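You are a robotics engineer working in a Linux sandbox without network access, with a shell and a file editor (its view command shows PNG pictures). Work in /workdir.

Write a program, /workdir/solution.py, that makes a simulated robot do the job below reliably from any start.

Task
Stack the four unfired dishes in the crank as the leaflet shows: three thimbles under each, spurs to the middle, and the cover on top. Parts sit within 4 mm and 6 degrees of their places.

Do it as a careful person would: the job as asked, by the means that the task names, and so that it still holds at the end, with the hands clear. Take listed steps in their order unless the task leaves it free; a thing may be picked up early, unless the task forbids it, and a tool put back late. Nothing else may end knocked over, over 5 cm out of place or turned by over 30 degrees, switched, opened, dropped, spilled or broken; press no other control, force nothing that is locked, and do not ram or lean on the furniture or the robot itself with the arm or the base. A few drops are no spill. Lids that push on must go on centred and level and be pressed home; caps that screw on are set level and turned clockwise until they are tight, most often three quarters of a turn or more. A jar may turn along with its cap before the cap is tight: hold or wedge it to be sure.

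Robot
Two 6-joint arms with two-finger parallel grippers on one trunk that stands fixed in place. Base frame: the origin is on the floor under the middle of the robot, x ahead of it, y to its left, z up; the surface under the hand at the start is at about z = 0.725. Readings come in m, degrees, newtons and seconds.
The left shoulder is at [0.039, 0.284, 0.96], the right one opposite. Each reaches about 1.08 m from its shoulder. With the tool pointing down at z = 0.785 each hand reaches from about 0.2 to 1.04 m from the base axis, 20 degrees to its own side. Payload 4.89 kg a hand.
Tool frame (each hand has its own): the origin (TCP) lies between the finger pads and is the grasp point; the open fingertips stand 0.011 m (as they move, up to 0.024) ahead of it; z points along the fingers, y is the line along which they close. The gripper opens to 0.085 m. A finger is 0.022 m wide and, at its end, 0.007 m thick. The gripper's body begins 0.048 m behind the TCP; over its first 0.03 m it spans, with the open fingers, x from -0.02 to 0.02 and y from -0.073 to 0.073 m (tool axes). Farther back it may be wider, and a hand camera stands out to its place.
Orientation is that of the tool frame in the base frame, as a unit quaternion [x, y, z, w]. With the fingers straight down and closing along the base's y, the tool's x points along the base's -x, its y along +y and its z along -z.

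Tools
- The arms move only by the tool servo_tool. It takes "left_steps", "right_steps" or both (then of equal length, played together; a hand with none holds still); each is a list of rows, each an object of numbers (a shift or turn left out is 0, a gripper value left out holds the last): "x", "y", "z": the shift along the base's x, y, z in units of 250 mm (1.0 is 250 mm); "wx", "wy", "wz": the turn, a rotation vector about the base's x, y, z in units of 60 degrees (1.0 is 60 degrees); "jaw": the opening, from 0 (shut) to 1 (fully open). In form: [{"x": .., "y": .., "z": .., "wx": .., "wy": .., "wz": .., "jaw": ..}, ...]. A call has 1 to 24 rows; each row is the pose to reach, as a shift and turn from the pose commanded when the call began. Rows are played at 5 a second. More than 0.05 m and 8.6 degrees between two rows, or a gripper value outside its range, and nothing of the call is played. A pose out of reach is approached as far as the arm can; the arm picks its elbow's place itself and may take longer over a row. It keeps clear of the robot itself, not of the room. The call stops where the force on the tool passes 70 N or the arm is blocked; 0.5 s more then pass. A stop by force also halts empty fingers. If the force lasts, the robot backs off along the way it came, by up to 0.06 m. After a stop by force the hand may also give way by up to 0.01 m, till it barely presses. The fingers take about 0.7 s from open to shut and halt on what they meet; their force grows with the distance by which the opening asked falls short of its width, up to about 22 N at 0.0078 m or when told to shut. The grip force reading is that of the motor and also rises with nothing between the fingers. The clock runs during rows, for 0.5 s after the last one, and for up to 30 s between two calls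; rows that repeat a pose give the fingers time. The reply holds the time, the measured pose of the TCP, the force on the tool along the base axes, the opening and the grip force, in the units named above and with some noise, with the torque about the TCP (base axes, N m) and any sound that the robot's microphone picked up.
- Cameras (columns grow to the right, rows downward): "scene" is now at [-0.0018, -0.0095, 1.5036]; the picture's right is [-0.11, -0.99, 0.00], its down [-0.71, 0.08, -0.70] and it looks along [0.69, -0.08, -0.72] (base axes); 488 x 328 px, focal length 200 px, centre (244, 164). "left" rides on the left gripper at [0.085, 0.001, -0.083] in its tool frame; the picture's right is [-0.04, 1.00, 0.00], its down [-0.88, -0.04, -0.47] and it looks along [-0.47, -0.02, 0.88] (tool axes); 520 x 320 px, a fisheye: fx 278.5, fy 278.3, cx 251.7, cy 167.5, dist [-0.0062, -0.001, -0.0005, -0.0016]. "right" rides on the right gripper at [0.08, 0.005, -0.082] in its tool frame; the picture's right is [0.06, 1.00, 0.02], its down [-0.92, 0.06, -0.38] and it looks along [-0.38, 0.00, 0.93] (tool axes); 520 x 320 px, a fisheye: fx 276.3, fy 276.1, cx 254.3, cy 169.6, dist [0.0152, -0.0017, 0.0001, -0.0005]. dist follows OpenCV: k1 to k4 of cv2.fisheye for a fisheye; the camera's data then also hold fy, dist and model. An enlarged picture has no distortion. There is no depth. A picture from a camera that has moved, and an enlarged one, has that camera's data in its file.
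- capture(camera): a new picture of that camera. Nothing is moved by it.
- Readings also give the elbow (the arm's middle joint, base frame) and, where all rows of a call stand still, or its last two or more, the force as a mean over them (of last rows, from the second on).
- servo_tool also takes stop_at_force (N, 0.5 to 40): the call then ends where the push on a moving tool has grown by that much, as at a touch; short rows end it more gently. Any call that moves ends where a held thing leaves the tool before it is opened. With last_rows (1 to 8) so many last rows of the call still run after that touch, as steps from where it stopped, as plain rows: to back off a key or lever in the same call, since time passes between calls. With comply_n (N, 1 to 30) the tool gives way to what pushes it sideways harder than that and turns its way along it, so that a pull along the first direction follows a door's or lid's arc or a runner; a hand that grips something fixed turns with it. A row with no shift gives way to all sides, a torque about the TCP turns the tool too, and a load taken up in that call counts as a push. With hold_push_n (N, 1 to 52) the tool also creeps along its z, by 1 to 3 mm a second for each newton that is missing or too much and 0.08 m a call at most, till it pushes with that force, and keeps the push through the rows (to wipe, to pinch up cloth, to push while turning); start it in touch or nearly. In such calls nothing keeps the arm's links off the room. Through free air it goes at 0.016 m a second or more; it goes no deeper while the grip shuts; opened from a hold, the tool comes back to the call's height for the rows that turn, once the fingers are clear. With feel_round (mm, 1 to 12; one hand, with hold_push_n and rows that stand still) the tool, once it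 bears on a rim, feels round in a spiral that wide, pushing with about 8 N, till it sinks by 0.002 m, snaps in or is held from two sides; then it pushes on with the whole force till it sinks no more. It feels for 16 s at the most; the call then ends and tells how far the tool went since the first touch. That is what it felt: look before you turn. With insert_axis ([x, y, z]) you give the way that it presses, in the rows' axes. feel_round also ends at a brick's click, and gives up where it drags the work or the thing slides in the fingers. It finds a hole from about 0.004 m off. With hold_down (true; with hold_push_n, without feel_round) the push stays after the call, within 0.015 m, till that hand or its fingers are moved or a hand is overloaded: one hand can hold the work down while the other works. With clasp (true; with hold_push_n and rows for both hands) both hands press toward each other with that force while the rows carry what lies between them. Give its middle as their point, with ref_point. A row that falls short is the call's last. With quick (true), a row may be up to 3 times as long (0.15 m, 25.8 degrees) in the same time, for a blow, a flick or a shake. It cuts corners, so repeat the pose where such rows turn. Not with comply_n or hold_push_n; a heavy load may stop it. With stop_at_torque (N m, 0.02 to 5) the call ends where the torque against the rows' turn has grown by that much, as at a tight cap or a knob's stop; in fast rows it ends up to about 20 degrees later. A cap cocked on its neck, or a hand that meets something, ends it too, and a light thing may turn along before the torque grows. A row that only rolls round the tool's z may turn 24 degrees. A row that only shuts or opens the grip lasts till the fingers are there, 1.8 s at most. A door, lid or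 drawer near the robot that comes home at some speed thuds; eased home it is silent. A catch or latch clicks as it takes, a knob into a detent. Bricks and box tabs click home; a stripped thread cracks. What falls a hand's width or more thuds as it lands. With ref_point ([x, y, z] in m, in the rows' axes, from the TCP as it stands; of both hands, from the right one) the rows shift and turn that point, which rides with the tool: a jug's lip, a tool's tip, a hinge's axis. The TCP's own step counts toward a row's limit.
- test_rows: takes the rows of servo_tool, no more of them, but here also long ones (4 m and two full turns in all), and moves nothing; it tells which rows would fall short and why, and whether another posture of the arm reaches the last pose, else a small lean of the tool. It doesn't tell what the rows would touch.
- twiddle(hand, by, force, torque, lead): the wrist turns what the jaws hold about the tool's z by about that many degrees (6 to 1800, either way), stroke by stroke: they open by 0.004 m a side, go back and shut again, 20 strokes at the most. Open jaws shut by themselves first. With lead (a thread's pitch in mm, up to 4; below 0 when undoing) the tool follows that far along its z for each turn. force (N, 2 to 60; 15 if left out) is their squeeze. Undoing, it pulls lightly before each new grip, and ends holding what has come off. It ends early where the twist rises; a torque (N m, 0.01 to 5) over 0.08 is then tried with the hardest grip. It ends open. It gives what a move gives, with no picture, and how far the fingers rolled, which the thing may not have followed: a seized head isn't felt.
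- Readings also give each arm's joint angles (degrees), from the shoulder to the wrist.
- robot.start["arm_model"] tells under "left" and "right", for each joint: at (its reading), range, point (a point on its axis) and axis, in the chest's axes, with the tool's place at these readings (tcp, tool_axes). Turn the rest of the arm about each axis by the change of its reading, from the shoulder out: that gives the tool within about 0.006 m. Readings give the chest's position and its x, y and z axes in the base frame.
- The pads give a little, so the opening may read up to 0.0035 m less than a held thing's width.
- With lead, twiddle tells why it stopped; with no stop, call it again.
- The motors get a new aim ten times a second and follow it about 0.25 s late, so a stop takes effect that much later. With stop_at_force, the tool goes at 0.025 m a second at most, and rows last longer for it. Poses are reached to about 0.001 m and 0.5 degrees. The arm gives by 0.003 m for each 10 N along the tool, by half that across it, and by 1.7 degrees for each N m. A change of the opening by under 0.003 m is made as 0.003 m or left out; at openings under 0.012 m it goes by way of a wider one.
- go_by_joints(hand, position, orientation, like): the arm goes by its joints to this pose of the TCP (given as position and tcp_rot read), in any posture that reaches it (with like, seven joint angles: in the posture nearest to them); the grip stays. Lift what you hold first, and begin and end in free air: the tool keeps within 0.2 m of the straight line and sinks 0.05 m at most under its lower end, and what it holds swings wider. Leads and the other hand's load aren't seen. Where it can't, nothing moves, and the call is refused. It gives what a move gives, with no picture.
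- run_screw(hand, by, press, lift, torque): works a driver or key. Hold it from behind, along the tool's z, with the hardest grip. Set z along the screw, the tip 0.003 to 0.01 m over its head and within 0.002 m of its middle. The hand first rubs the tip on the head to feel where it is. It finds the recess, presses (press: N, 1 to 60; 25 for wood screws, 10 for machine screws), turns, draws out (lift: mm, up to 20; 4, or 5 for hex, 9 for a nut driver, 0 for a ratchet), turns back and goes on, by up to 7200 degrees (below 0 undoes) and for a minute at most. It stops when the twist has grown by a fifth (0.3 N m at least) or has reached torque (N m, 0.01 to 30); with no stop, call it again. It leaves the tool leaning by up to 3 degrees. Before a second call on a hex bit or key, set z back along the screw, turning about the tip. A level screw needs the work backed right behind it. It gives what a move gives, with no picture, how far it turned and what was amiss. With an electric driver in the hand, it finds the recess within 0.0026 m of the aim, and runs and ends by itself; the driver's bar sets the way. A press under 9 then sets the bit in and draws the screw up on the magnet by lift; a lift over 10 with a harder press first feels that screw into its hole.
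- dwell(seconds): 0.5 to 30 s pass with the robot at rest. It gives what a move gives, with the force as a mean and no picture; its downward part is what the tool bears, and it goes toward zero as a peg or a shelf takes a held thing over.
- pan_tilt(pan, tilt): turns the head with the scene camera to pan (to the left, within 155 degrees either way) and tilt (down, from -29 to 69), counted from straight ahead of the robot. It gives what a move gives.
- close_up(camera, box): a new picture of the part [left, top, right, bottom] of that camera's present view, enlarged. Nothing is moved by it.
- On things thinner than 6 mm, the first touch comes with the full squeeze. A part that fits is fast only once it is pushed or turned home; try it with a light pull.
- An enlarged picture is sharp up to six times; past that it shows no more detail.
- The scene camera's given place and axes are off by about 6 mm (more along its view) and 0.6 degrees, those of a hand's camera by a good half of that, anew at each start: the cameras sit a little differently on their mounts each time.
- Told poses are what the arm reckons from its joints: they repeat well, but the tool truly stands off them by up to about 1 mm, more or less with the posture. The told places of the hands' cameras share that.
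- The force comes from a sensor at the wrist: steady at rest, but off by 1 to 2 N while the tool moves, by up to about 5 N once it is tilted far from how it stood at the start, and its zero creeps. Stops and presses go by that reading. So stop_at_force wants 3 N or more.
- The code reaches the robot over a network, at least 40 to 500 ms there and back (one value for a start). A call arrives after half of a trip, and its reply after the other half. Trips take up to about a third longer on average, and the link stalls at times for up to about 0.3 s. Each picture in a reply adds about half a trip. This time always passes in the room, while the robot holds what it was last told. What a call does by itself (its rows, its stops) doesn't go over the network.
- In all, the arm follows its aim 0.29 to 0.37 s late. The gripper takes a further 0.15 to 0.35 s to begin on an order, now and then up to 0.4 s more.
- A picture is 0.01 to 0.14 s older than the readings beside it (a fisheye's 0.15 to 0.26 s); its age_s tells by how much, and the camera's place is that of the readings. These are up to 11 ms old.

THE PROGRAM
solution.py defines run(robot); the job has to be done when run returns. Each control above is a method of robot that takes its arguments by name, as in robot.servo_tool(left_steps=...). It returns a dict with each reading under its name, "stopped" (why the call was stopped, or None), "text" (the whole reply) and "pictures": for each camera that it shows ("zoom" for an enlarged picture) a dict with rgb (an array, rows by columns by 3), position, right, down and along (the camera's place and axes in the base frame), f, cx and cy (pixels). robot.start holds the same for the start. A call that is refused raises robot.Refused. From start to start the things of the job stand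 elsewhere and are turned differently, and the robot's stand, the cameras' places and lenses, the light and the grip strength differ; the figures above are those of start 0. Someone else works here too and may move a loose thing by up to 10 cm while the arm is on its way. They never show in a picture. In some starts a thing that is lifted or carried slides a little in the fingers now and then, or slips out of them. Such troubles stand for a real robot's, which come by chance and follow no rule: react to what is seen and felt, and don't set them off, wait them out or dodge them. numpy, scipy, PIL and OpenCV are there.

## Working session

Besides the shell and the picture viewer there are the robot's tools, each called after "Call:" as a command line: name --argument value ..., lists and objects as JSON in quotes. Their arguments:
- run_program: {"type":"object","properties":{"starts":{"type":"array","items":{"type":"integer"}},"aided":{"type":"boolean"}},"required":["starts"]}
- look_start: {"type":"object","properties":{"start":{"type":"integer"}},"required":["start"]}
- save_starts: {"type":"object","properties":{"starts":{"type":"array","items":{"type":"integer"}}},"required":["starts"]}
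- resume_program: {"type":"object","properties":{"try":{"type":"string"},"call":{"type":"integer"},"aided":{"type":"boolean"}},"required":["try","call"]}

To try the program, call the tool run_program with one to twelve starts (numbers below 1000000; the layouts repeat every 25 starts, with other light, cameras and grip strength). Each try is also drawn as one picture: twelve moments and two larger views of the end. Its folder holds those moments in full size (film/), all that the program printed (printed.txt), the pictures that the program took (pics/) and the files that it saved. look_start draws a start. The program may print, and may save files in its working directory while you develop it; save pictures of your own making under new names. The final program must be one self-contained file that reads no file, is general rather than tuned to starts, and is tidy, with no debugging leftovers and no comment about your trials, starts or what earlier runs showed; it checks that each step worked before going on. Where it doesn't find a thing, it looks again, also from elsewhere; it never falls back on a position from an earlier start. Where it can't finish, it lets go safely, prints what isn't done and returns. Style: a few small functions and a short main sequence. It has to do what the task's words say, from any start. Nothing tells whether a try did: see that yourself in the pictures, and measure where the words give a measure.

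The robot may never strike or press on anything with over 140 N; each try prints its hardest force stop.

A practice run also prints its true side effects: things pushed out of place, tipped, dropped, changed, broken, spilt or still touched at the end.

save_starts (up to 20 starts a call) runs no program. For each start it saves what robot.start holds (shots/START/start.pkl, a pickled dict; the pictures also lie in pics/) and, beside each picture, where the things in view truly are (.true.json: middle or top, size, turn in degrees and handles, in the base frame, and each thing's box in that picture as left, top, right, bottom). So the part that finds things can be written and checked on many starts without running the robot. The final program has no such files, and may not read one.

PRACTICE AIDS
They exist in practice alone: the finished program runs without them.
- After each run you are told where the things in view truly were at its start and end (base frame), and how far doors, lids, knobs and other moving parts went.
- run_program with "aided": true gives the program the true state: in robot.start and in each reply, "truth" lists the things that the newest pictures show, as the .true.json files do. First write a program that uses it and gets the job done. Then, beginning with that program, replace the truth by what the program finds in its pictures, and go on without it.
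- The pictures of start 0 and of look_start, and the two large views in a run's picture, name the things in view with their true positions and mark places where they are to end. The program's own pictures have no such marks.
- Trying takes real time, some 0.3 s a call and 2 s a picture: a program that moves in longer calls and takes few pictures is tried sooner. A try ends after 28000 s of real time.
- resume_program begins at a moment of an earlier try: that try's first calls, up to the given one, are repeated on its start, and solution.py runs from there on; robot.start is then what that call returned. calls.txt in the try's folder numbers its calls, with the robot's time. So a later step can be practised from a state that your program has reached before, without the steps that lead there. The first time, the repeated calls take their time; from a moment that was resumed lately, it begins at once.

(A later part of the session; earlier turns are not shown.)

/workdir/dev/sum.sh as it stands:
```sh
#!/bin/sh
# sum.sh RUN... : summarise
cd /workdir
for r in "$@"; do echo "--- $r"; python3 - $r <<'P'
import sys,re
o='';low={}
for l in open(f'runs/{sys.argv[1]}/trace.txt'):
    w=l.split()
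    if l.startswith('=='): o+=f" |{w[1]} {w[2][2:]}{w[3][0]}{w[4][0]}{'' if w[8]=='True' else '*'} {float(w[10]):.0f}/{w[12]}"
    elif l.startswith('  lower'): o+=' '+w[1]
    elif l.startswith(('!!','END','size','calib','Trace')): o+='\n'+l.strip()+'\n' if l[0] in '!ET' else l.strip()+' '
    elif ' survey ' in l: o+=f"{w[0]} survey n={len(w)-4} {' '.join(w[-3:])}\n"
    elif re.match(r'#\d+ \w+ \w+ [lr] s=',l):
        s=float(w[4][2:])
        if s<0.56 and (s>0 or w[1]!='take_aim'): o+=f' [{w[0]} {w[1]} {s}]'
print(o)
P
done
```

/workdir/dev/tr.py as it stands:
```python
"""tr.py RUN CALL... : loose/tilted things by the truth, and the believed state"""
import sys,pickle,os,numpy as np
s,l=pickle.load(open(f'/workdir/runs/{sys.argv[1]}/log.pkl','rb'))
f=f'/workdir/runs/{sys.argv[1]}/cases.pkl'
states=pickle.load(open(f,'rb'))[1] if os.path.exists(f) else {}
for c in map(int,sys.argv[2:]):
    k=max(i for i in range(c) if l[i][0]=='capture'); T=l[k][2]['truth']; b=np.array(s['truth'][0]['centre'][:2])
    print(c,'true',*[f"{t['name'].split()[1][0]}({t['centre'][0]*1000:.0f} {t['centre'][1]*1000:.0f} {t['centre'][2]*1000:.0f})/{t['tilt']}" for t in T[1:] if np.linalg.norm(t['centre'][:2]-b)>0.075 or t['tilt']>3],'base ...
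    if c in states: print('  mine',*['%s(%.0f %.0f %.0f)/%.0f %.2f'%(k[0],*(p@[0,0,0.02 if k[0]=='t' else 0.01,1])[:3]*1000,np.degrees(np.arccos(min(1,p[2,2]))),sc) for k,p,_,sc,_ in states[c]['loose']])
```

Call:
run_program --starts '[110,111,112,125,126,127,128,129,130,131]' --aided true

```text
start 110: the program ran to its end; ended at 4751 s after 1177 calls; force stops 0; side effects: thimble on the floor; picture: runs/032_start110/film.png
truly, at the start (base frame, m): crank base middle [0.871, -0.035, 0.736], turned 105.0 degrees; kiln thimble middle [0.811, 0.224, 0.745], turned -161.0 degrees; kiln thimble middle [0.632, -0.161, 0.745], turned 175.0 degrees; kiln thimble middle [0.723, 0.238, 0.745], turned 41.0 degrees; unfired dish middle [0.825, -0.193, 0.735], turned -143.0 degrees; kiln thimble middle [0.612, -0.207, 0.745], turned -122.0 degrees; kiln thimble middle [1.07, 0.223, 0.745], turned -106.0 degrees; kiln thimble middle [0.648, -0.35, 0.745], turned 142.0 degrees; unfired dish middle [0.985, 0.379, 0.735], turned 175.0 degrees; kiln thimble middle [0.707, 0.138, 0.745], turned -89.0 degrees; kiln thimble middle [0.713, -0.099, 0.745], turned 37.0 degrees; kiln thimble middle [0.79, 0.324, 0.745], turned -42.0 degrees; unfired dish middle [0.919, 0.16, 0.735], turned -45.0 degrees; kiln thimble middle [0.741, -0.245, 0.745], turned 70.0 degrees; kiln thimble middle [0.949, 0.271, 0.745], turned -108.0 degrees; kiln thimble middle [0.788, -0.391, 0.745], turned -10.0 degrees
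truly, at the end (base frame, m): crank base middle [0.871, -0.035, 0.736], turned 105.0 degrees; kiln thimble middle [0.832, -0.045, 0.819], turned 15.0 degrees; kiln thimble middle [0.899, 0.022, 0.849], turned -105.0 degrees; kiln thimble middle [0.832, -0.045, 0.788], turned 15.0 degrees; unfired dish middle [0.884, -0.03, 0.755], turned -129.0 degrees; kiln thimble middle [0.923, -0.069, 0.849], turned 136.0 degrees; kiln thimble middle [0.899, 0.022, 0.788], turned -105.0 degrees; kiln thimble middle [0.923, -0.069, 0.788], turned 135.0 degrees; unfired dish middle [0.885, -0.03, 0.785], turned 147.0 degrees; kiln thimble middle [0.899, 0.022, 0.758], turned -104.0 degrees; kiln thimble middle [0.832, -0.045, 0.758], turned 15.0 degrees; kiln thimble middle [0.899, 0.022, 0.819], turned -105.0 degrees; unfired dish middle [0.884, -0.03, 0.816], turned -54.0 degrees; kiln thimble middle [0.924, -0.069, 0.758], turned 136.0 degrees; kiln thimble middle [0.874, 0.076, 0.009], turned 34.0 degrees; kiln thimble middle [0.923, -0.069, 0.819], turned 135.0 degrees
the left hand did not get there: stopped in row 7 (left hand): the held thing left the tool; the commanded pose is now the measured one; looking again
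the right hand did not get there: stopped in row 5 (right hand): the held thing left the tool; the commanded pose is now the measured one; looking again
the thimble is not where it was; looking again
the left hand did not get there: stopped in row 7 (left hand): the held thing left the tool; the commanded pose is now the measured one; looking again
the next part is not to be seen, or no hand can get at it; looking again
the next part is not to be seen, or no hand can get at it; looking again
the next part is not to be seen, or no hand can get at it; looking again
the next part is not to be seen, or no hand can get at it; looking again
the next part is not to be seen, or no hand can get at it; looking again
the next part is not to be seen, or no hand can get at it; looking again
the next part is not to be seen, or no hand can get at it; looking again
the next part is not to be seen, or no hand can get at it; looking again
the next part is not to be seen, or no hand can get at it; looking again
the next part is not to be seen, or no hand can get at it; looking again
the next part is not to be seen, or no hand can get at it; looking again
the next part is not to be seen, or no hand can get at it; looking again
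the next part is not to be seen, or no hand can get at it; looking again
the next part is not to be seen, or no hand can get at it; looking again
the next part is not to be seen, or no hand can get at it; looking again
the next part is not to be seen, or no hand can get at it; looking again
Not done, a thimble could not be stacked. Left to stack: {'cover': 1, 'dish': 1, 'thimble': 1}

start 111: the program ran to its end; ended at 1185 s after 479 calls; force stops 0; side effects: none; picture: runs/032_start111/film.png
truly, at the start (base frame, m): crank base middle [0.843, -0.063, 0.743], turned 97.0 degrees; kiln thimble middle [0.718, 0.358, 0.751], turned 5.0 degrees; kiln thimble middle [0.708, -0.118, 0.751], turned 171.0 degrees; kiln thimble middle [0.649, 0.178, 0.751], turned -146.0 degrees; unfired dish middle [0.825, -0.225, 0.741], turned 66.0 degrees; kiln thimble middle [0.693, -0.349, 0.751], turned -177.0 degrees; kiln thimble middle [0.722, 0.077, 0.751], turned 156.0 degrees; kiln thimble middle [0.685, -0.259, 0.751], turned 98.0 degrees; unfired dish middle [0.664, -0.014, 0.741], turned 170.0 degrees; kiln thimble middle [0.869, 0.259, 0.751], turned 92.0 degrees; kiln thimble middle [0.696, -0.177, 0.751], turned 29.0 degrees; kiln thimble middle [0.932, 0.255, 0.751], turned -80.0 degrees; unfired dish middle [0.923, 0.355, 0.741], turned 166.0 degrees; kiln thimble middle [0.849, -0.336, 0.751], turned 167.0 degrees; kiln thimble middle [0.637, 0.231, 0.751], turned 84.0 degrees; kiln thimble middle [0.695, -0.445, 0.751], turned -93.0 degrees
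truly, at the end (base frame, m): crank base middle [0.843, -0.063, 0.743], turned 97.0 degrees; kiln thimble middle [0.804, -0.069, 0.795], turned 6.0 degrees; kiln thimble middle [0.891, -0.105, 0.855], turned 127.0 degrees; kiln thimble middle [0.804, -0.069, 0.855], turned 6.0 degrees; unfired dish middle [0.858, -0.062, 0.761], turned 74.0 degrees; kiln thimble middle [0.879, -0.012, 0.795], turned -113.0 degrees; kiln thimble middle [0.891, -0.105, 0.795], turned 126.0 degrees; kiln thimble middle [0.892, -0.105, 0.825], turned 127.0 degrees; unfired dish middle [0.859, -0.062, 0.791], turned 162.0 degrees; kiln thimble middle [0.804, -0.068, 0.764], turned 7.0 degrees; kiln thimble middle [0.804, -0.069, 0.825], turned 7.0 degrees; kiln thimble middle [0.879, -0.012, 0.764], turned -113.0 degrees; unfired dish middle [0.857, -0.061, 0.821], turned 141.0 degrees; kiln thimble middle [0.891, -0.105, 0.764], turned 127.0 degrees; kiln thimble middle [0.879, -0.012, 0.855], turned -113.0 degrees; kiln thimble middle [0.879, -0.012, 0.825], turned -113.0 degrees
the left hand did not get there: stopped in row 5 (left hand): the held thing left the tool; the commanded pose is now the measured one; looking again

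start 112: the program ran to its end; ended at 1354 s after 617 calls; force stops 0; side effects: none; picture: runs/032_start112/film.png
truly, at the start (base frame, m): crank base middle [0.922, 0.027, 0.736], turned -14.0 degrees; kiln thimble middle [0.679, 0.312, 0.745], turned 168.0 degrees; kiln thimble middle [0.699, -0.285, 0.745], turned -132.0 degrees; kiln thimble middle [0.682, 0.25, 0.745], turned 84.0 degrees; unfired dish middle [0.747, 0.198, 0.735], turned 42.0 degrees; kiln thimble middle [0.697, -0.094, 0.745], turned 102.0 degrees; kiln thimble middle [0.856, 0.304, 0.745], turned 41.0 degrees; kiln thimble middle [0.692, -0.404, 0.745], turned -32.0 degrees; unfired dish middle [0.898, 0.177, 0.735], turned -144.0 degrees; kiln thimble middle [0.695, 0.452, 0.745], turned -142.0 degrees; kiln thimble middle [0.787, -0.105, 0.745], turned 136.0 degrees; kiln thimble middle [0.767, 0.383, 0.745], turned -6.0 degrees; unfired dish middle [0.952, -0.356, 0.735], turned 74.0 degrees; kiln thimble middle [1.023, -0.199, 0.745], turned -33.0 degrees; kiln thimble middle [0.909, 0.38, 0.745], turned -29.0 degrees; kiln thimble middle [0.856, -0.26, 0.745], turned 122.0 degrees
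truly, at the end (base frame, m): crank base middle [0.922, 0.027, 0.736], turned -14.0 degrees; kiln thimble middle [0.956, -0.023, 0.846], turned 135.0 degrees; kiln thimble middle [0.931, 0.064, 0.787], turned -104.0 degrees; kiln thimble middle [0.931, 0.064, 0.816], turned -104.0 degrees; unfired dish middle [0.918, 0.013, 0.754], turned 24.0 degrees; kiln thimble middle [0.956, -0.023, 0.816], turned 135.0 degrees; kiln thimble middle [0.868, -0.002, 0.787], turned 16.0 degrees; kiln thimble middle [0.867, -0.002, 0.757], turned 16.0 degrees; unfired dish middle [0.919, 0.013, 0.784], turned -157.0 degrees; kiln thimble middle [0.931, 0.064, 0.757], turned -104.0 degrees; kiln thimble middle [0.956, -0.024, 0.787], turned 136.0 degrees; kiln thimble middle [0.931, 0.065, 0.846], turned -105.0 degrees; unfired dish middle [0.918, 0.015, 0.813], turned 103.0 degrees; kiln thimble middle [0.868, -0.001, 0.846], turned 17.0 degrees; kiln thimble middle [0.957, -0.024, 0.757], turned 136.0 degrees; unfired dish middle [0.918, 0.014, 0.843], turned 1.0 degrees
the right hand did not get there: it fell short; looking again
the cover has slid too far in the fingers; looking again

start 125: the program ran to its end; ended at 1104 s after 437 calls; force stops 0; side effects: none; picture: runs/032_start125/film.png
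truly, at the start (base frame, m): crank base middle [0.885, -0.045, 0.736], turned -98.0 degrees; kiln thimble middle [0.743, 0.292, 0.745], turned 29.0 degrees; kiln thimble middle [0.647, -0.206, 0.745], turned 61.0 degrees; kiln thimble middle [0.659, 0.307, 0.745], turned 138.0 degrees; unfired dish middle [0.856, -0.267, 0.735], turned 152.0 degrees; kiln thimble middle [0.741, -0.379, 0.745], turned -63.0 degrees; kiln thimble middle [0.682, 0.214, 0.745], turned 69.0 degrees; kiln thimble middle [0.746, -0.323, 0.745], turned -176.0 degrees; unfired dish middle [0.775, 0.13, 0.735], turned -131.0 degrees; kiln thimble middle [0.65, 0.134, 0.745], turned 22.0 degrees; kiln thimble middle [0.704, -0.43, 0.745], turned 176.0 degrees; kiln thimble middle [0.629, 0.071, 0.745], turned 67.0 degrees; unfired dish middle [0.985, 0.31, 0.735], turned 25.0 degrees; kiln thimble middle [0.65, -0.333, 0.745], turned -163.0 degrees; kiln thimble middle [0.869, 0.125, 0.745], turned -120.0 degrees; kiln thimble middle [0.768, -0.236, 0.745], turned 126.0 degrees
truly, at the end (base frame, m): crank base middle [0.885, -0.045, 0.736], turned -98.0 degrees; kiln thimble middle [0.837, -0.085, 0.817], turned 52.0 degrees; kiln thimble middle [0.922, -0.051, 0.817], turned 173.0 degrees; kiln thimble middle [0.922, -0.05, 0.847], turned 172.0 degrees; unfired dish middle [0.869, -0.043, 0.754], turned 173.0 degrees; kiln thimble middle [0.849, 0.006, 0.847], turned -69.0 degrees; kiln thimble middle [0.837, -0.085, 0.788], turned 52.0 degrees; kiln thimble middle [0.849, 0.007, 0.817], turned -69.0 degrees; unfired dish middle [0.869, -0.044, 0.784], turned -139.0 degrees; kiln thimble middle [0.85, 0.007, 0.788], turned -68.0 degrees; kiln thimble middle [0.837, -0.085, 0.847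], turned 52.0 degrees; kiln thimble middle [0.836, -0.085, 0.758], turned 52.0 degrees; unfired dish middle [0.87, -0.043, 0.814], turned 3.0 degrees; kiln thimble middle [0.85, 0.006, 0.758], turned -68.0 degrees; kiln thimble middle [0.923, -0.05, 0.758], turned 171.0 degrees; kiln thimble middle [0.922, -0.05, 0.788], turned 172.0 degrees

start 126: the program ran to its end; ended at 1051 s after 467 calls; force stops 0; side effects: none; picture: runs/032_start126/film.png
truly, at the start (base frame, m): crank base middle [0.827, 0.168, 0.73], turned 77.0 degrees; kiln thimble middle [0.735, 0.367, 0.739], turned -87.0 degrees; kiln thimble middle [0.617, -0.163, 0.739], turned 119.0 degrees; kiln thimble middle [0.638, 0.46, 0.739], turned 123.0 degrees; unfired dish middle [0.937, 0.494, 0.729], turned 54.0 degrees; kiln thimble middle [0.651, 0.023, 0.739], turned 59.0 degrees; kiln thimble middle [0.798, 0.489, 0.739], turned -37.0 degrees; kiln thimble middle [1.015, -0.138, 0.739], turned -9.0 degrees; unfired dish middle [0.619, 0.215, 0.729], turned 37.0 degrees; kiln thimble middle [0.659, 0.607, 0.739], turned 97.0 degrees; kiln thimble middle [0.655, -0.101, 0.739], turned -85.0 degrees; kiln thimble middle [0.73, 0.47, 0.739], turned 40.0 degrees; unfired dish middle [0.858, 0.332, 0.729], turned 28.0 degrees; kiln thimble middle [0.796, -0.072, 0.739], turned -154.0 degrees; kiln thimble middle [0.747, 0.57, 0.739], turned 8.0 degrees; kiln thimble middle [0.687, -0.221, 0.739], turned -44.0 degrees
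truly, at the end (base frame, m): crank base middle [0.827, 0.168, 0.73], turned 77.0 degrees; kiln thimble middle [0.88, 0.205, 0.752], turned -134.0 degrees; kiln thimble middle [0.859, 0.112, 0.783], turned 107.0 degrees; kiln thimble middle [0.858, 0.112, 0.752], turned 107.0 degrees; unfired dish middle [0.843, 0.164, 0.749], turned 23.0 degrees; kiln thimble middle [0.859, 0.113, 0.813], turned 107.0 degrees; kiln thimble middle [0.789, 0.177, 0.752], turned -13.0 degrees; kiln thimble middle [0.859, 0.113, 0.844], turned 107.0 degrees; unfired dish middle [0.842, 0.164, 0.779], turned 35.0 degrees; kiln thimble middle [0.88, 0.205, 0.844], turned -133.0 degrees; kiln thimble middle [0.881, 0.205, 0.813], turned -133.0 degrees; kiln thimble middle [0.789, 0.177, 0.783], turned -13.0 degrees; unfired dish middle [0.843, 0.164, 0.81], turned 16.0 degrees; kiln thimble middle [0.88, 0.205, 0.783], turned -133.0 degrees; kiln thimble middle [0.789, 0.176, 0.813], turned -13.0 degrees; kiln thimble middle [0.789, 0.176, 0.844], turned -14.0 degrees

start 127: the program ran to its end; ended at 1217 s after 470 calls; force stops 0; side effects: none; picture: runs/032_start127/film.png
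truly, at the start (base frame, m): crank base middle [0.844, 0.058, 0.731], turned -15.0 degrees; kiln thimble middle [0.633, 0.201, 0.74], turned 9.0 degrees; kiln thimble middle [0.657, 0.133, 0.74], turned 107.0 degrees; kiln thimble middle [0.627, 0.471, 0.74], turned -81.0 degrees; unfired dish middle [0.834, 0.26, 0.73], turned 82.0 degrees; kiln thimble middle [0.709, -0.277, 0.74], turned -148.0 degrees; kiln thimble middle [0.581, 0.319, 0.74], turned -53.0 degrees; kiln thimble middle [0.644, -0.218, 0.74], turned 70.0 degrees; unfired dish middle [1.022, -0.353, 0.73], turned -136.0 degrees; kiln thimble middle [0.794, 0.381, 0.74], turned 162.0 degrees; kiln thimble middle [0.621, -0.104, 0.74], turned -58.0 degrees; kiln thimble middle [0.732, 0.164, 0.74], turned -103.0 degrees; unfired dish middle [0.861, -0.134, 0.73], turned -11.0 degrees; kiln thimble middle [0.773, -0.186, 0.74], turned 115.0 degrees; kiln thimble middle [0.754, 0.329, 0.74], turned 178.0 degrees; kiln thimble middle [0.802, -0.072, 0.74], turned -130.0 degrees
truly, at the end (base frame, m): crank base middle [0.844, 0.058, 0.731], turned -15.0 degrees; kiln thimble middle [0.787, 0.028, 0.754], turned 16.0 degrees; kiln thimble middle [0.879, 0.003, 0.846], turned 136.0 degrees; kiln thimble middle [0.854, 0.096, 0.784], turned -105.0 degrees; unfired dish middle [0.84, 0.042, 0.75], turned 68.0 degrees; kiln thimble middle [0.854, 0.095, 0.815], turned -105.0 degrees; kiln thimble middle [0.854, 0.095, 0.846], turned -104.0 degrees; kiln thimble middle [0.786, 0.028, 0.815], turned 15.0 degrees; unfired dish middle [0.839, 0.043, 0.781], turned -107.0 degrees; kiln thimble middle [0.879, 0.003, 0.815], turned 135.0 degrees; kiln thimble middle [0.786, 0.028, 0.784], turned 16.0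 degrees; kiln thimble middle [0.854, 0.096, 0.754], turned -105.0 degrees; unfired dish middle [0.839, 0.043, 0.812], turned 1.0 degrees; kiln thimble middle [0.88, 0.004, 0.754], turned 136.0 degrees; kiln thimble middle [0.879, 0.004, 0.784], turned 135.0 degrees; kiln thimble middle [0.787, 0.028, 0.846], turned 16.0 degrees

start 128: the program ran to its end; ended at 1590 s after 568 calls; force stops 0; side effects: none; picture: runs/032_start128/film.png
truly, at the start (base frame, m): crank base middle [0.789, 0.112, 0.732], turned -75.0 degrees; kiln thimble middle [0.928, 0.118, 0.741], turned -163.0 degrees; kiln thimble middle [0.688, -0.132, 0.741], turned -122.0 degrees; kiln thimble middle [0.731, 0.259, 0.741], turned -56.0 degrees; unfired dish middle [0.866, 0.303, 0.731], turned 168.0 degrees; kiln thimble middle [0.797, -0.183, 0.741], turned 75.0 degrees; kiln thimble middle [0.541, 0.283, 0.741], turned 135.0 degrees; kiln thimble middle [0.858, -0.025, 0.741], turned 2.0 degrees; unfired dish middle [0.611, 0.184, 0.731], turned 23.0 degrees; kiln thimble middle [0.713, 0.354, 0.741], turned 47.0 degrees; kiln thimble middle [0.93, -0.306, 0.741], turned 9.0 degrees; kiln thimble middle [0.793, 0.474, 0.741], turned 97.0 degrees; unfired dish middle [0.916, -0.157, 0.731], turned 93.0 degrees; kiln thimble middle [0.645, 0.015, 0.741], turned 63.0 degrees; kiln thimble middle [0.623, 0.382, 0.741], turned 121.0 degrees; kiln thimble middle [0.749, -0.072, 0.741], turned 94.0 degrees
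truly, at the end (base frame, m): crank base middle [0.789, 0.112, 0.732], turned -75.0 degrees; kiln thimble middle [0.828, 0.121, 0.817], turned -165.0 degrees; kiln thimble middle [0.734, 0.147, 0.817], turned -44.0 degrees; unfired dish middle [0.774, 0.107, 0.751], turned 154.0 degrees; kiln thimble middle [0.76, 0.053, 0.754], turned 75.0 degrees; kiln thimble middle [0.76, 0.053, 0.848], turned 75.0 degrees; kiln thimble middle [0.828, 0.121, 0.848], turned -165.0 degrees; unfired dish middle [0.775, 0.107, 0.782], turned 25.0 degrees; kiln thimble middle [0.734, 0.147, 0.848], turned -45.0 degrees; kiln thimble middle [0.735, 0.148, 0.786], turned -44.0 degrees; kiln thimble middle [0.734, 0.147, 0.755], turned -45.0 degrees; unfired dish middle [0.773, 0.108, 0.814], turned 107.0 degrees; kiln thimble middle [0.76, 0.053, 0.786], turned 75.0 degrees; kiln thimble middle [0.759, 0.053, 0.817], turned 76.0 degrees; kiln thimble middle [0.828, 0.122, 0.786], turned -165.0 degrees; unfired dish middle [0.773, 0.107, 0.845], turned 112.0 degrees
the right hand did not get there: stopped in row 7 (right hand): the held thing left the tool; the commanded pose is now the measured one; looking again
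the right hand did not get there: stopped in row 7 (right hand): the held thing left the tool; the commanded pose is now the measured one; looking again

start 129: the program ran to its end; ended at 1025 s after 456 calls; force stops 0; side effects: none; picture: runs/032_start129/film.png
truly, at the start (base frame, m): crank base middle [0.879, 0.122, 0.734], turned 89.0 degrees; kiln thimble middle [0.638, 0.295, 0.743], turned 68.0 degrees; kiln thimble middle [0.808, -0.196, 0.743], turned 2.0 degrees; kiln thimble middle [0.631, 0.223, 0.743], turned 128.0 degrees; unfired dish middle [0.829, 0.569, 0.733], turned 19.0 degrees; kiln thimble middle [0.713, -0.193, 0.743], turned 75.0 degrees; kiln thimble middle [0.612, 0.409, 0.743], turned -11.0 degrees; kiln thimble middle [0.664, -0.02, 0.743], turned 61.0 degrees; unfired dish middle [0.954, -0.024, 0.733], turned 44.0 degrees; kiln thimble middle [0.587, 0.309, 0.743], turned -90.0 degrees; kiln thimble middle [0.92, -0.295, 0.743], turned 64.0 degrees; kiln thimble middle [0.763, 0.432, 0.743], turned 19.0 degrees; unfired dish middle [0.86, 0.292, 0.733], turned -79.0 degrees; kiln thimble middle [0.799, -0.332, 0.743], turned 49.0 degrees; kiln thimble middle [0.739, 0.269, 0.743], turned -70.0 degrees; kiln thimble middle [0.734, -0.049, 0.743], turned -91.0 degrees
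truly, at the end (base frame, m): crank base middle [0.879, 0.122, 0.734], turned 89.0 degrees; kiln thimble middle [0.922, 0.073, 0.851], turned 119.0 degrees; kiln thimble middle [0.838, 0.123, 0.757], turned -2.0 degrees; kiln thimble middle [0.924, 0.17, 0.851], turned -121.0 degrees; unfired dish middle [0.894, 0.122, 0.754], turned -11.0 degrees; kiln thimble middle [0.921, 0.073, 0.788], turned 119.0 degrees; kiln thimble middle [0.838, 0.123, 0.82], turned -1.0 degrees; kiln thimble middle [0.921, 0.073, 0.82], turned 119.0 degrees; unfired dish middle [0.895, 0.122, 0.785], turned 55.0 degrees; kiln thimble middle [0.924, 0.17, 0.788], turned -122.0 degrees; kiln thimble middle [0.921, 0.073, 0.757], turned 118.0 degrees; kiln thimble middle [0.838, 0.123, 0.789], turned -1.0 degrees; unfired dish middle [0.895, 0.122, 0.816], turned -93.0 degrees; kiln thimble middle [0.838, 0.123, 0.851], turned -1.0 degrees; kiln thimble middle [0.924, 0.17, 0.757], turned -122.0 degrees; kiln thimble middle [0.924, 0.17, 0.82], turned -121.0 degrees

start 130: the program ran to its end; ended at 1579 s after 649 calls; force stops 0; side effects: none; picture: runs/032_start130/film.png
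truly, at the start (base frame, m): crank base middle [0.817, 0.135, 0.732], turned -82.0 degrees; kiln thimble middle [0.709, 0.305, 0.741], turned 166.0 degrees; kiln thimble middle [0.611, 0.287, 0.741], turned 17.0 degrees; kiln thimble middle [0.744, 0.337, 0.741], turned -169.0 degrees; unfired dish middle [0.862, -0.019, 0.731], turned -65.0 degrees; kiln thimble middle [0.811, -0.273, 0.741], turned -50.0 degrees; kiln thimble middle [0.77, 0.243, 0.741], turned 168.0 degrees; kiln thimble middle [0.62, -0.106, 0.741], turned -61.0 degrees; unfired dish middle [0.689, 0.515, 0.731], turned 143.0 degrees; kiln thimble middle [0.728, 0.377, 0.741], turned -29.0 degrees; kiln thimble middle [0.94, 0.103, 0.741], turned 43.0 degrees; kiln thimble middle [0.621, -0.006, 0.741], turned -80.0 degrees; unfired dish middle [0.835, -0.17, 0.731], turned 141.0 degrees; kiln thimble middle [0.695, -0.011, 0.741], turned -90.0 degrees; kiln thimble middle [0.644, 0.398, 0.741], turned -138.0 degrees; kiln thimble middle [0.713, -0.258, 0.741], turned 40.0 degrees
truly, at the end (base frame, m): crank base middle [0.817, 0.135, 0.732], turned -82.0 degrees; kiln thimble middle [0.858, 0.141, 0.85], turned -172.0 degrees; kiln thimble middle [0.78, 0.08, 0.787], turned 68.0 degrees; kiln thimble middle [0.781, 0.08, 0.819], turned 69.0 degrees; unfired dish middle [0.801, 0.133, 0.751], turned -48.0 degrees; kiln thimble middle [0.766, 0.178, 0.755], turned -52.0 degrees; kiln thimble middle [0.858, 0.141, 0.755], turned -171.0 degrees; kiln thimble middle [0.767, 0.178, 0.819], turned -51.0 degrees; unfired dish middle [0.801, 0.134, 0.783], turned 106.0 degrees; kiln thimble middle [0.767, 0.177, 0.85], turned -52.0 degrees; kiln thimble middle [0.891, 0.11, 0.736], turned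 84.0 degrees; kiln thimble middle [0.766, 0.178, 0.787], turned -51.0 degrees; unfired dish middle [0.801, 0.133, 0.815], turned 168.0 degrees; kiln thimble middle [0.858, 0.141, 0.819], turned -171.0 degrees; kiln thimble middle [0.858, 0.141, 0.787], turned -172.0 degrees; kiln thimble middle [0.78, 0.08, 0.755], turned 68.0 degrees
the left hand did not get there: stopped in row 1 (left hand): the held thing left the tool; the commanded pose is now the measured one; looking again
the dish is not where it was; looking again
the next part is not to be seen, or no hand can get at it; looking again
the next part is not to be seen, or no hand can get at it; looking again
the next part is not to be seen, or no hand can get at it; looking again
the next part is not to be seen, or no hand can get at it; looking again
the next part is not to be seen, or no hand can get at it; looking again
the next part is not to be seen, or no hand can get at it; looking again
the next part is not to be seen, or no hand can get at it; looking again
the next part is not to be seen, or no hand can get at it; looking again
the next part is not to be seen, or no hand can get at it; looking again
the next part is not to be seen, or no hand can get at it; looking again
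the next part is not to be seen, or no hand can get at it; looking again
the next part is not to be seen, or no hand can get at it; looking again
the next part is not to be seen, or no hand can get at it; looking again
the next part is not to be seen, or no hand can get at it; looking again
the next part is not to be seen, or no hand can get at it; looking again
the next part is not to be seen, or no hand can get at it; looking again
Not done, a thimble could not be stacked. Left to stack: {'cover': 1, 'dish': 1, 'thimble': 1}

start 131: the program ran to its end; ended at 1395 s after 569 calls; force stops 0; side effects: none; picture: runs/032_start131/film.png
truly, at the start (base frame, m): crank base middle [0.818, -0.163, 0.727], turned -5.0 degrees; kiln thimble middle [0.579, -0.074, 0.736], turned -70.0 degrees; kiln thimble middle [0.671, -0.471, 0.736], turned 160.0 degrees; kiln thimble middle [0.676, -0.098, 0.736], turned -43.0 degrees; unfired dish middle [0.764, -0.372, 0.726], turned 55.0 degrees; kiln thimble middle [0.874, -0.598, 0.736], turned 36.0 degrees; kiln thimble middle [0.811, 0.09, 0.736], turned -165.0 degrees; kiln thimble middle [0.657, -0.398, 0.736], turned 141.0 degrees; unfired dish middle [0.705, 0.079, 0.726], turned -95.0 degrees; kiln thimble middle [0.671, 0.214, 0.736], turned -38.0 degrees; kiln thimble middle [0.577, -0.553, 0.736], turned -95.0 degrees; kiln thimble middle [0.942, 0.029, 0.736], turned -120.0 degrees; unfired dish middle [0.842, 0.241, 0.726], turned 83.0 degrees; kiln thimble middle [0.909, -0.537, 0.736], turned -119.0 degrees; kiln thimble middle [0.772, -0.003, 0.736], turned -136.0 degrees; kiln thimble middle [0.63, -0.513, 0.736], turned -170.0 degrees
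truly, at the end (base frame, m): crank base middle [0.818, -0.163, 0.727], turned -5.0 degrees; kiln thimble middle [0.821, -0.123, 0.781], turned -96.0 degrees; kiln thimble middle [0.765, -0.203, 0.843], turned 25.0 degrees; kiln thimble middle [0.765, -0.203, 0.781], turned 24.0 degrees; unfired dish middle [0.816, -0.179, 0.746], turned 63.0 degrees; kiln thimble middle [0.766, -0.202, 0.75], turned 24.0 degrees; kiln thimble middle [0.862, -0.211, 0.75], turned 145.0 degrees; kiln thimble middle [0.862, -0.211, 0.812], turned 144.0 degrees; unfired dish middle [0.816, -0.179, 0.777], turned -114.0 degrees; kiln thimble middle [0.821, -0.123, 0.812], turned -95.0 degrees; kiln thimble middle [0.766, -0.203, 0.812], turned 24.0 degrees; kiln thimble middle [0.862, -0.211, 0.781], turned 144.0 degrees; unfired dish middle [0.816, -0.179, 0.808], turned 61.0 degrees; kiln thimble middle [0.822, -0.123, 0.75], turned -95.0 degrees; kiln thimble middle [0.862, -0.211, 0.843], turned 145.0 degrees; kiln thimble middle [0.821, -0.123, 0.843], turned -97.0 degrees
the thimble is not where it was; looking again
the thimble does not go home; looking again
```

```bash
cd /workdir && for r in 110 130; do dev/sum.sh 032_start$r | cut -c1-420 | head -14; done; dev/sum.sh 032_start112 032_start131 | cut -c1-400
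```

```text
--- 032_start110
size 1.0000 height 0.7244 calib (True, [1.7, -0.9, -3.1]) (True, [0.5, -0.5, 1.1]) #39 survey n=17 d0.70 t0.70 t0.68
 |#43 0tl* 79/35 -1.0 |#56 0tl 169/35
!! #63 MISHAP the left hand did not get there: stopped in row 7 (left hand): the held thing left the tool; the commanded pose is now the measured one
size 0.9965 height 0.7252 calib (True, [1.7, -0.9, -3.1]) (True, [0.5, -0.5, 1.1]) #96 survey n=17 d0.69 t0.68 t0.64
 |#99 0tl* 0/-33 -1.3 |#118 0tr -146/25 [#130 check_hold 0.44] -0.0 [#135 inspect 0.52] |#139 1tr 146/25 0.2 |#158 2tr 34/25 -0.2 |#182 3dr -15/25 0.7 [#203 inspect 0.52] |#207 4tr -169/25 [#214 check_hold 0.5] [#215 take_aim 0.53] [#219 check_hold 0.47] 0.5 [#224 inspect 0.51] |#231 5tl 34/25 -0.9 |#252 6tr 34/26 0.6 |#283 7dl 60/25 -0.9 |#312 8tr -146/25 [#320 check_hold 0.54] [#321 take_aim 0.55] [#325 check_hold 
!! #365 MISHAP the right hand did not get there: stopped in row 5 (right hand): the held thing left the tool; the commanded pose is now the measured one
 39.4#381 survey n=7 t0.73 t0.73 t1.00
 [#386 look_at 0.1]
!! #386 MISHAP the thimble is not where it was
#427 survey n=6 t0.77 t0.75 t0.72
 |#430 10tl 11/25
!! #436 MISHAP the left hand did not get there: stopped in row 7 (left hand): the held thing left the tool; the commanded pose is now the measured one
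#477 survey n=6 t0.76 t0.76 t0.72
--- 032_start130
size 1.0501 height 0.7189 calib (True, [0.7, 0.1, 3.3]) (True, [1.0, 0.1, -2.0]) #46 survey n=17 t0.70 t0.68 t0.64
 |#49 0tl 146/25 -0.0 |#71 1tr 146/25 -0.5 |#95 2tl -34/25
!! #101 MISHAP the left hand did not get there: stopped in row 1 (left hand): the held thing left the tool; the commanded pose is now the measured one
#125 survey n=15 t0.72 t0.72 t0.70
 |#128 2tr 34/25 -0.1 |#153 3dl -90/25 [#155 pick 0.06]
!! #155 MISHAP the dish is not where it was
#172 survey n=14 t0.72 t0.71 t0.71
 |#175 3dl 0/25 0.7 |#202 4tl -169/25 0.1 |#221 5tl 146/25 -0.2 |#240 6tl -169/25 0.5 |#262 7dl 0/25 -0.3 |#288 8tl -169/25 0.3 |#307 9tl -11/25 -0.1 |#328 10tl -11/25 0.1 |#354 11dr 60/24 -0.1 |#382 12tl -146/25 0.2 |#402 13tl 11/25 0.1
!! #420 MISHAP the next part is not to be seen, or no hand can get at it
#437 survey n=3 d0.86 c0.86 t0.72

!! #437 MISHAP the next part is not to be seen, or no hand can get at it
#452 survey n=3 d0.86 c0.86 t0.72
--- 032_start112
size 0.9754 height 0.7241 calib (True, [-3.5, -1.2, 2.1]) (True, [0.1, 3.1, -2.7]) 
!! #63 MISHAP the right hand did not get there: it fell short
size 0.9748 height 0.7240 calib (True, [-3.5, -1.2, 2.1]) (True, [0.1, 3.1, -2.7]) #129 survey n=17 t0.64 t1.00 t1.00
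 |#134 0tl* -11/25 -0.5 |#154 0tr* 11/25 -0.1 |#167 0tr -146/25 0.5 |#189 1tl 34/25 0.3 |#211 2tr 34/25 -0.0 |#237 3dr -0/25 0.4 |#262 4tr -146/25 0.3 |#285 5tl 34/25 0.3 |#306 6tl 11/25 0.1 |#328 7dl 45/25 0.3 |#355 8tl -169/35 0.6 |#375 9tl 34/25 0.2 |#398 10tr -11/25 0.3 |#420 11dr -45/25 -0.0 |#445 12tr -146/35 [#453 take_aim 0.51] 0.9 |#469 13tl 124/25 0.1 |#491 14tr -11/25 0.7 |#513 15dr -15
!! #561 MISHAP the cover has slid too far in the fingers
 -0.0#591 survey n=1 None b0.78 c0.78
 |#594 16cl -135/25 [#603 take_aim 0.08] 1.5
--- 032_start131
size 1.0241 height 0.7150 calib (True, [-2.6, -1.6, 6.8]) (True, [-0.2, -0.3, 2.9]) #57 survey n=17 t0.69 t0.69 t1.00
 |#61 0tr 146/25 -0.1 |#80 1tr 34/25 -0.5 |#100 2tr 34/25 0.1 |#122 3dr 105/25 0.5 [#147 look_at 0.09]
!! #147 MISHAP the thimble is not where it was
#172 survey n=13 t0.75 t0.71 t0.70
 |#176 4tl 146/45 -0.7 |#202 5tr 146/25 -0.0 |#222 6tr -146/25 -0.0 |#245 7dr 75/25 0.0 |#271 8tr 146/25 0.0 |#292 9tr 34/25 0.2 |#315 10tr 146/25 [#336 check_hold 0.55] [#352 check_hold 0.55]
!! #353 MISHAP the thimble does not go home
 -0.8#378 survey n=7 t0.78 t0.73 t0.71
 |#380 10tr 169/25 0.1 |#406 11dl -30/24 -0.6 |#436 12tr -169/25 0.3 |#461 13tr -146/25 -0.6 |#498 14tr 169/25 0.8 |#521 15dr 60/25 0.3 |#546 16cr -15/26 [#556 take_aim 0.28] 1.4
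```

```bash
cd /workdir && grep -E "#(35[6-9]|36[0-9]|37[0-3]|42[7-9]|43[0-8]) " runs/032_start110/trace.txt | cut -c1-170; python3 dev/tr.py 032_start110 381 427 477 520; echo; grep -E "#(9[5-9]|10[0-4]) " runs/032_start130/trace.txt | cut -c1-170; python3 dev/tr.py 032_start130 125 172 437
```

```text
  #356 t=986.4 l [329.7 679.9 980.1] F [0.5, -0.2, -0.3] w 0.0851 
  #357 t=992.0 r [ 522.3 -210.7  980.1] F [0.9, -0.1, 0.6] w 0.0851 
  #358 t=995.5 r [577.8 -77.  806.2] F [2.0, 0.1, 0.6] w 0.0851 
#359 look_at thimble r s=0.71 [ 619.  -100.   725.1] 68.5 d [-1.3  0.8  1.9] [ 0.5  0.2 68.7]
== #359 n=10 thimble right cost 17.3 final True rel 33.8 lean 25 head 102.1->49.2 goal [825.5 -46.9 798.4] 15.5
  #360 t=1007.8 r [604.8 -95.6 806.8] F [0.1, -0.2, 0.9] w 0.0355 
  #361 t=1011.6 r [ 620.  -106.3  799. ] F [0.0, -0.8, 1.2] w 0.0355 
#362 pick thimble r s=0.71 [ 619.2 -100.8  724.9] 68.6 d [ 0.2 -0.8 -0.2] [-0.6 -0.4  0. ]
  #363 t=1014.9 r [ 621.1 -107.1  758.6] F [0.2, -0.6, 1.3] w 0.0355 
  #364 t=1017.2 r [ 621.2 -107.1  758.8] F [0.1, -0.7, 1.6] w 0.0233 
  #365 t=1018.8 r [ 620.  -107.1  801.9] F [-0.3, -0.8, 0.9] w 0.0111 stopped in row 5 (right hand): the held thing left the tool; the commanded pose is now the measured 
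!! #365 MISHAP the right hand did not get there: stopped in row 5 (right hand): the held thing left the tool; the commanded pose is now the measured one
  #366 t=1020.2 l [329.8 679.8 980.1] F [-0.1, -0.4, -0.6] w 0.0851 
  #367 t=1021.2 r [ 620.8 -107.3  798.2] F [0.5, -1.1, 1.5] w 0.0 stopped in row 3 (right hand): the held thing left the tool; the commanded pose is now the measured one
  #368 t=1023.6 r [ 620.7 -107.2  798.2] F [0.2, -1.0, 1.6] w 0.0348 heard: thud, thud
  #369 t=1025.8 r [ 621.  -107.2  848. ] F [0.0, -1.0, 1.2] w 0.0348 
  #370 t=1027.2 r [ 620.9 -107.3  847.9] F [0.2, -0.9, 1.1] w 0.0348 
  #371 t=1032.8 r [ 430.4 -481.6  980.1] F [0.7, -0.2, 1.0] w 0.0348 
  #372 t=1036.0 r [ 329.6 -680.1  979.7] F [0.2, -0.1, 0.7] w 0.0348 
#427 survey None b0.70 d0.91 d0.89 c0.86 t0.77 t0.75 t0.72
  #428 t=1315.1 l [828.3 256.8 988.1] F [-0.5, -0.3, -0.9] w 0.0851 
  #429 t=1317.7 l [855.7 251.2 804. ] F [-0.1, -0.2, -0.7] w 0.0851 
#430 look_at thimble l s=0.79 [817.1 225.6 724.7] -160.9 d [-0.3 -1.3 -0.5] [-0.4  0.2  0.2]
== #430 n=10 thimble left cost 18.2 final True rel 11.3 lean 25 head -149.7->26.7 goal [825.5 -46.9 798.4] 15.5
  #431 t=1326.4 l [823.1 229.6 798.7] F [-0.3, -0.2, -0.7] w 0.0352 
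#432 pick thimble l s=0.84 [816.7 226.  724.3] -160.8 d [-0.5  0.4 -0.4] [0.  0.1 0.1]
  #433 t=1329.8 l [822.3 229.3 757.8] F [-0.2, -0.3, -0.6] w 0.0352 
  #434 t=1332.0 l [822.3 229.3 757.9] F [-0.3, -0.1, -0.8] w 0.0233 
  #435 t=1334.1 l [822.3 229.3 808.9] F [-0.4, 0.0, -1.8] w 0.0233 
  #436 t=1336.2 l [792.2 173.4 819.4] F [0.4, 1.3, -1.0] w 0.0 stopped in row 7 (left hand): the held thing left the tool; the commanded pose is now the measured one
!! #436 MISHAP the left hand did not get there: stopped in row 7 (left hand): the held thing left the tool; the commanded pose is now the measured one
  #437 t=1337.6 l [792.1 173.3 819.4] F [0.9, 0.7, -1.4] w 0.0 
  #438 t=1339.0 r [ 329.8 -679.7  980. ] F [0.2, 0.3, 0.0] w 0.0851 
381 true t(811 224 745)/0 t(632 -161 745)/0 t(612 -207 745)/0 d(919 160 735)/0 t(874 76 9)/92 base [ 0.871 -0.035]
  mine d(943 -389 735)/0 0.91 d(919 160 735)/0 0.89 c(711 18 735)/0 0.87 t(817 227 745)/0 0.79 t(633 -159 745)/0 0.73 t(610 -198 745)/0 0.73 t(619 -101 784)/1 1.00
427 true t(811 224 745)/0 t(632 -161 745)/0 t(612 -207 745)/0 d(919 160 735)/0 t(874 76 9)/92 base [ 0.871 -0.035]
  mine d(943 -389 735)/0 0.91 d(919 160 735)/0 0.89 c(711 18 735)/0 0.86 t(817 227 745)/0 0.77 t(633 -159 745)/0 0.75 t(610 -198 745)/0 0.72
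477 true t(863 257 734)/92 t(632 -161 745)/0 t(612 -207 745)/0 d(919 160 735)/0 t(874 76 9)/92 base [ 0.871 -0.035]
  mine d(943 -389 735)/0 0.91 d(919 160 735)/0 0.90 c(711 18 735)/0 0.86 t(633 -159 745)/0 0.76 t(867 251 737)/92 0.76 t(610 -198 745)/0 0.72
520 true t(863 257 734)/92 t(632 -161 745)/0 t(612 -207 745)/0 d(919 160 735)/0 t(874 76 9)/92 base [ 0.871 -0.035]

#95 look_at thimble l s=0.85 [934.9  97.9 719.2] 43.5 d [-2.7 -1.1  0.3] [-0.3  0.  -1.3]
== #95 n=2 thimble left cost 18.0 final True rel -33.8 lean 25 head 9.9->34.7 goal [777.7  73.8 732.4] 68.5
  #96 t=255.4 l [928.7  97.1 794.6] F [-0.7, 0.0, -0.4] w 0.0364 
#97 pick thimble l s=0.78 [935.   98.3 719. ] 43.3 d [ 0.1  0.4 -0.2] [ 0.2  0.1 -0.2]
  #98 t=258.6 l [928.7  97.7 753.7] F [0.1, 0.1, -0.3] w 0.0364 
  #99 t=260.8 l [928.7  97.7 753.7] F [-0.1, 0.7, -0.3] w 0.0244 
  #100 t=262.9 l [928.6  96.9 805. ] F [-0.3, 0.5, -0.2] w 0.0208 
  #101 t=263.4 l [928.6  96.9 805. ] F [0.0, 0.6, 0.0] w 0.0 stopped in row 1 (left hand): the held thing left the tool; the commanded pose is now the measured one
!! #101 MISHAP the left hand did not get there: stopped in row 1 (left hand): the held thing left the tool; the commanded pose is now the measured one
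  #102 t=264.7 l [928.6  96.9 804.9] F [-0.1, 0.2, 0.1] w 0.0 
  #103 t=266.1 r [ 330.  -680.2  980. ] F [0.3, 0.4, -0.1] w 0.0852 
  #104 t=271.6 l [647.  371.2 980.5] F [-0.5, -0.6, 0.0] w 0.0 
125 true t(709 305 741)/0 t(611 287 741)/0 t(744 337 741)/0 d(862 -19 731)/0 t(620 -106 741)/0 d(689 515 731)/0 t(728 377 741)/0 t(891 110 736)/92 t(621 -6 741)/0 d(835 -170 731)/0 t(695 -11 741)/0 t(644 398 741)/0 t(713 -258 741)/0 base [0.817 0.135]
  mine d(832 -172 734)/1 0.89 d(860 496 729)/0 0.85 c(625 122 729)/0 0.85 t(599 285 739)/0 0.83 t(712 304 739)/0 0.82 d(858 -19 734)/1 0.80 t(718 381 739)/0 0.80 d(682 515 729)/0 0.79 t(618 -0 739)/0 0.76 t(709 -266 739)/0 0.75 t(643 402 739)/0 0.73 t(695 -5 739)/0 0.72 t(894 105 730)/92 0.72 t(615 -102 739)/0 0.72 t(747 339 739)/0 0.70
172 true t(709 305 741)/0 t(611 287 741)/0 t(744 337 741)/0 d(793 -41 731)/0 t(620 -106 741)/0 d(689 515 731)/0 t(728 377 741)/0 t(891 110 736)/92 t(621 -6 741)/0 d(835 -170 731)/0 t(695 -11 741)/0 t(644 398 741)/0 base [0.817 0.135]
  mine d(832 -172 734)/1 0.88 d(860 496 729)/0 0.86 c(625 122 729)/0 0.85 t(599 285 739)/0 0.83 d(787 -42 735)/1 0.83 t(712 304 739)/0 0.82 t(718 381 739)/0 0.81 d(682 515 729)/0 0.80 t(618 -0 739)/0 0.74 t(615 -102 739)/0 0.73 t(894 105 730)/92 0.72 t(643 402 739)/0 0.72 t(695 -5 739)/0 0.71 t(747 339 739)/0 0.71
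437 true t(891 110 736)/92 base [0.817 0.135]
  mine d(860 496 729)/0 0.86 c(625 122 729)/0 0.86 t(894 105 730)/92 0.72
```

```bash
cd /workdir && cat dev/why.py; ls dev; ls runs/032_start130/film | head -20
```

```text
"""why.py RUN CALL KIND : which constraint rules out the grips"""
import sys,pickle
sys.path.insert(0,'dev')
from state import *
M=module(None,True); run=sys.argv[1]; R=Fake(run)
b=restore(M,R,pickle.load(open(f'runs/{run}/cases.pkl','rb'))[1][int(sys.argv[2])]); kind=getattr(M,sys.argv[3].upper())
n=len(b.stacked); seat=b.seat(kind,n//4,n%4 if kind is M.THIMBLE else 0)
if __name__=='__main__':
    print('leaflet',b.leaflet[:3,3]*1000,yaw(b.leaflet),'h',b.height)
    for p in b.loose:
        if p.kind is kind:
            print(p.pose[:3,3]*1000,p.pose[:3,2]*100,yaw(p.pose))
            for a in b.arms:
                t=p.pose@p.grips(); reach,turn=np.minimum(a.posture(t)[:2],a.posture(M.frame(z=0.05)@t)[:2]); gap=b.clearance(a,t,M.grip_opening(p),p)
                ok=(reach>0.01)&(turn>7)&(M.lean_of(t)>-38)
                print('  ',a.side,'reachable',ok.sum(),'clear',(ok&(gap>0.0025)).sum())
                for k in np.argsort(-gap-ok)[:min(ok.sum(),4)]: print('     reach %.0f turn %.0f lean %.0f twist %.0f gap %.1f'%(reach[k]*1000,turn[k],M.lean_of(t[k]),a.twist(t[k]),gap[k]*1000))
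            c=M.plan(b,[p],seat,.0025) or M.plan(b,[p],seat,-.001); print('   plan',c and (round(c.cost,1),c.arm.side,c.final,c.goal[:3,3]*1000,round(c.goal[2,2],1)))
audit.py
basem.py
blur.py
bright.py
cal.py
case.py
chk.py
dark.py
darkscene.py
ed.py
ev.py
grain.py
held.py
hold.py
hold2.py
inject.py
joint.py
leaf.py
leaf1.py
leaf2.py
leaf3.py
leaf4.py
leafs.py
leafv.py
low.py
m0.py
mos.py
rec.py
replay.py
same.py
selfc.py
spur.py
spur2.py
state.py
sum.sh
sv.py
sv2.py
sv3.py
t1.py
t2.py
t3.py
tr.py
v0.py
why.py
00_0s.png
01_62s.png
02_152s.png
03_220s.png
04_396s.png
05_548s.png
06_841s.png
07_1084s.png
08_1226s.png
09_1332s.png
10_1473s.png
11_1579s.png
```

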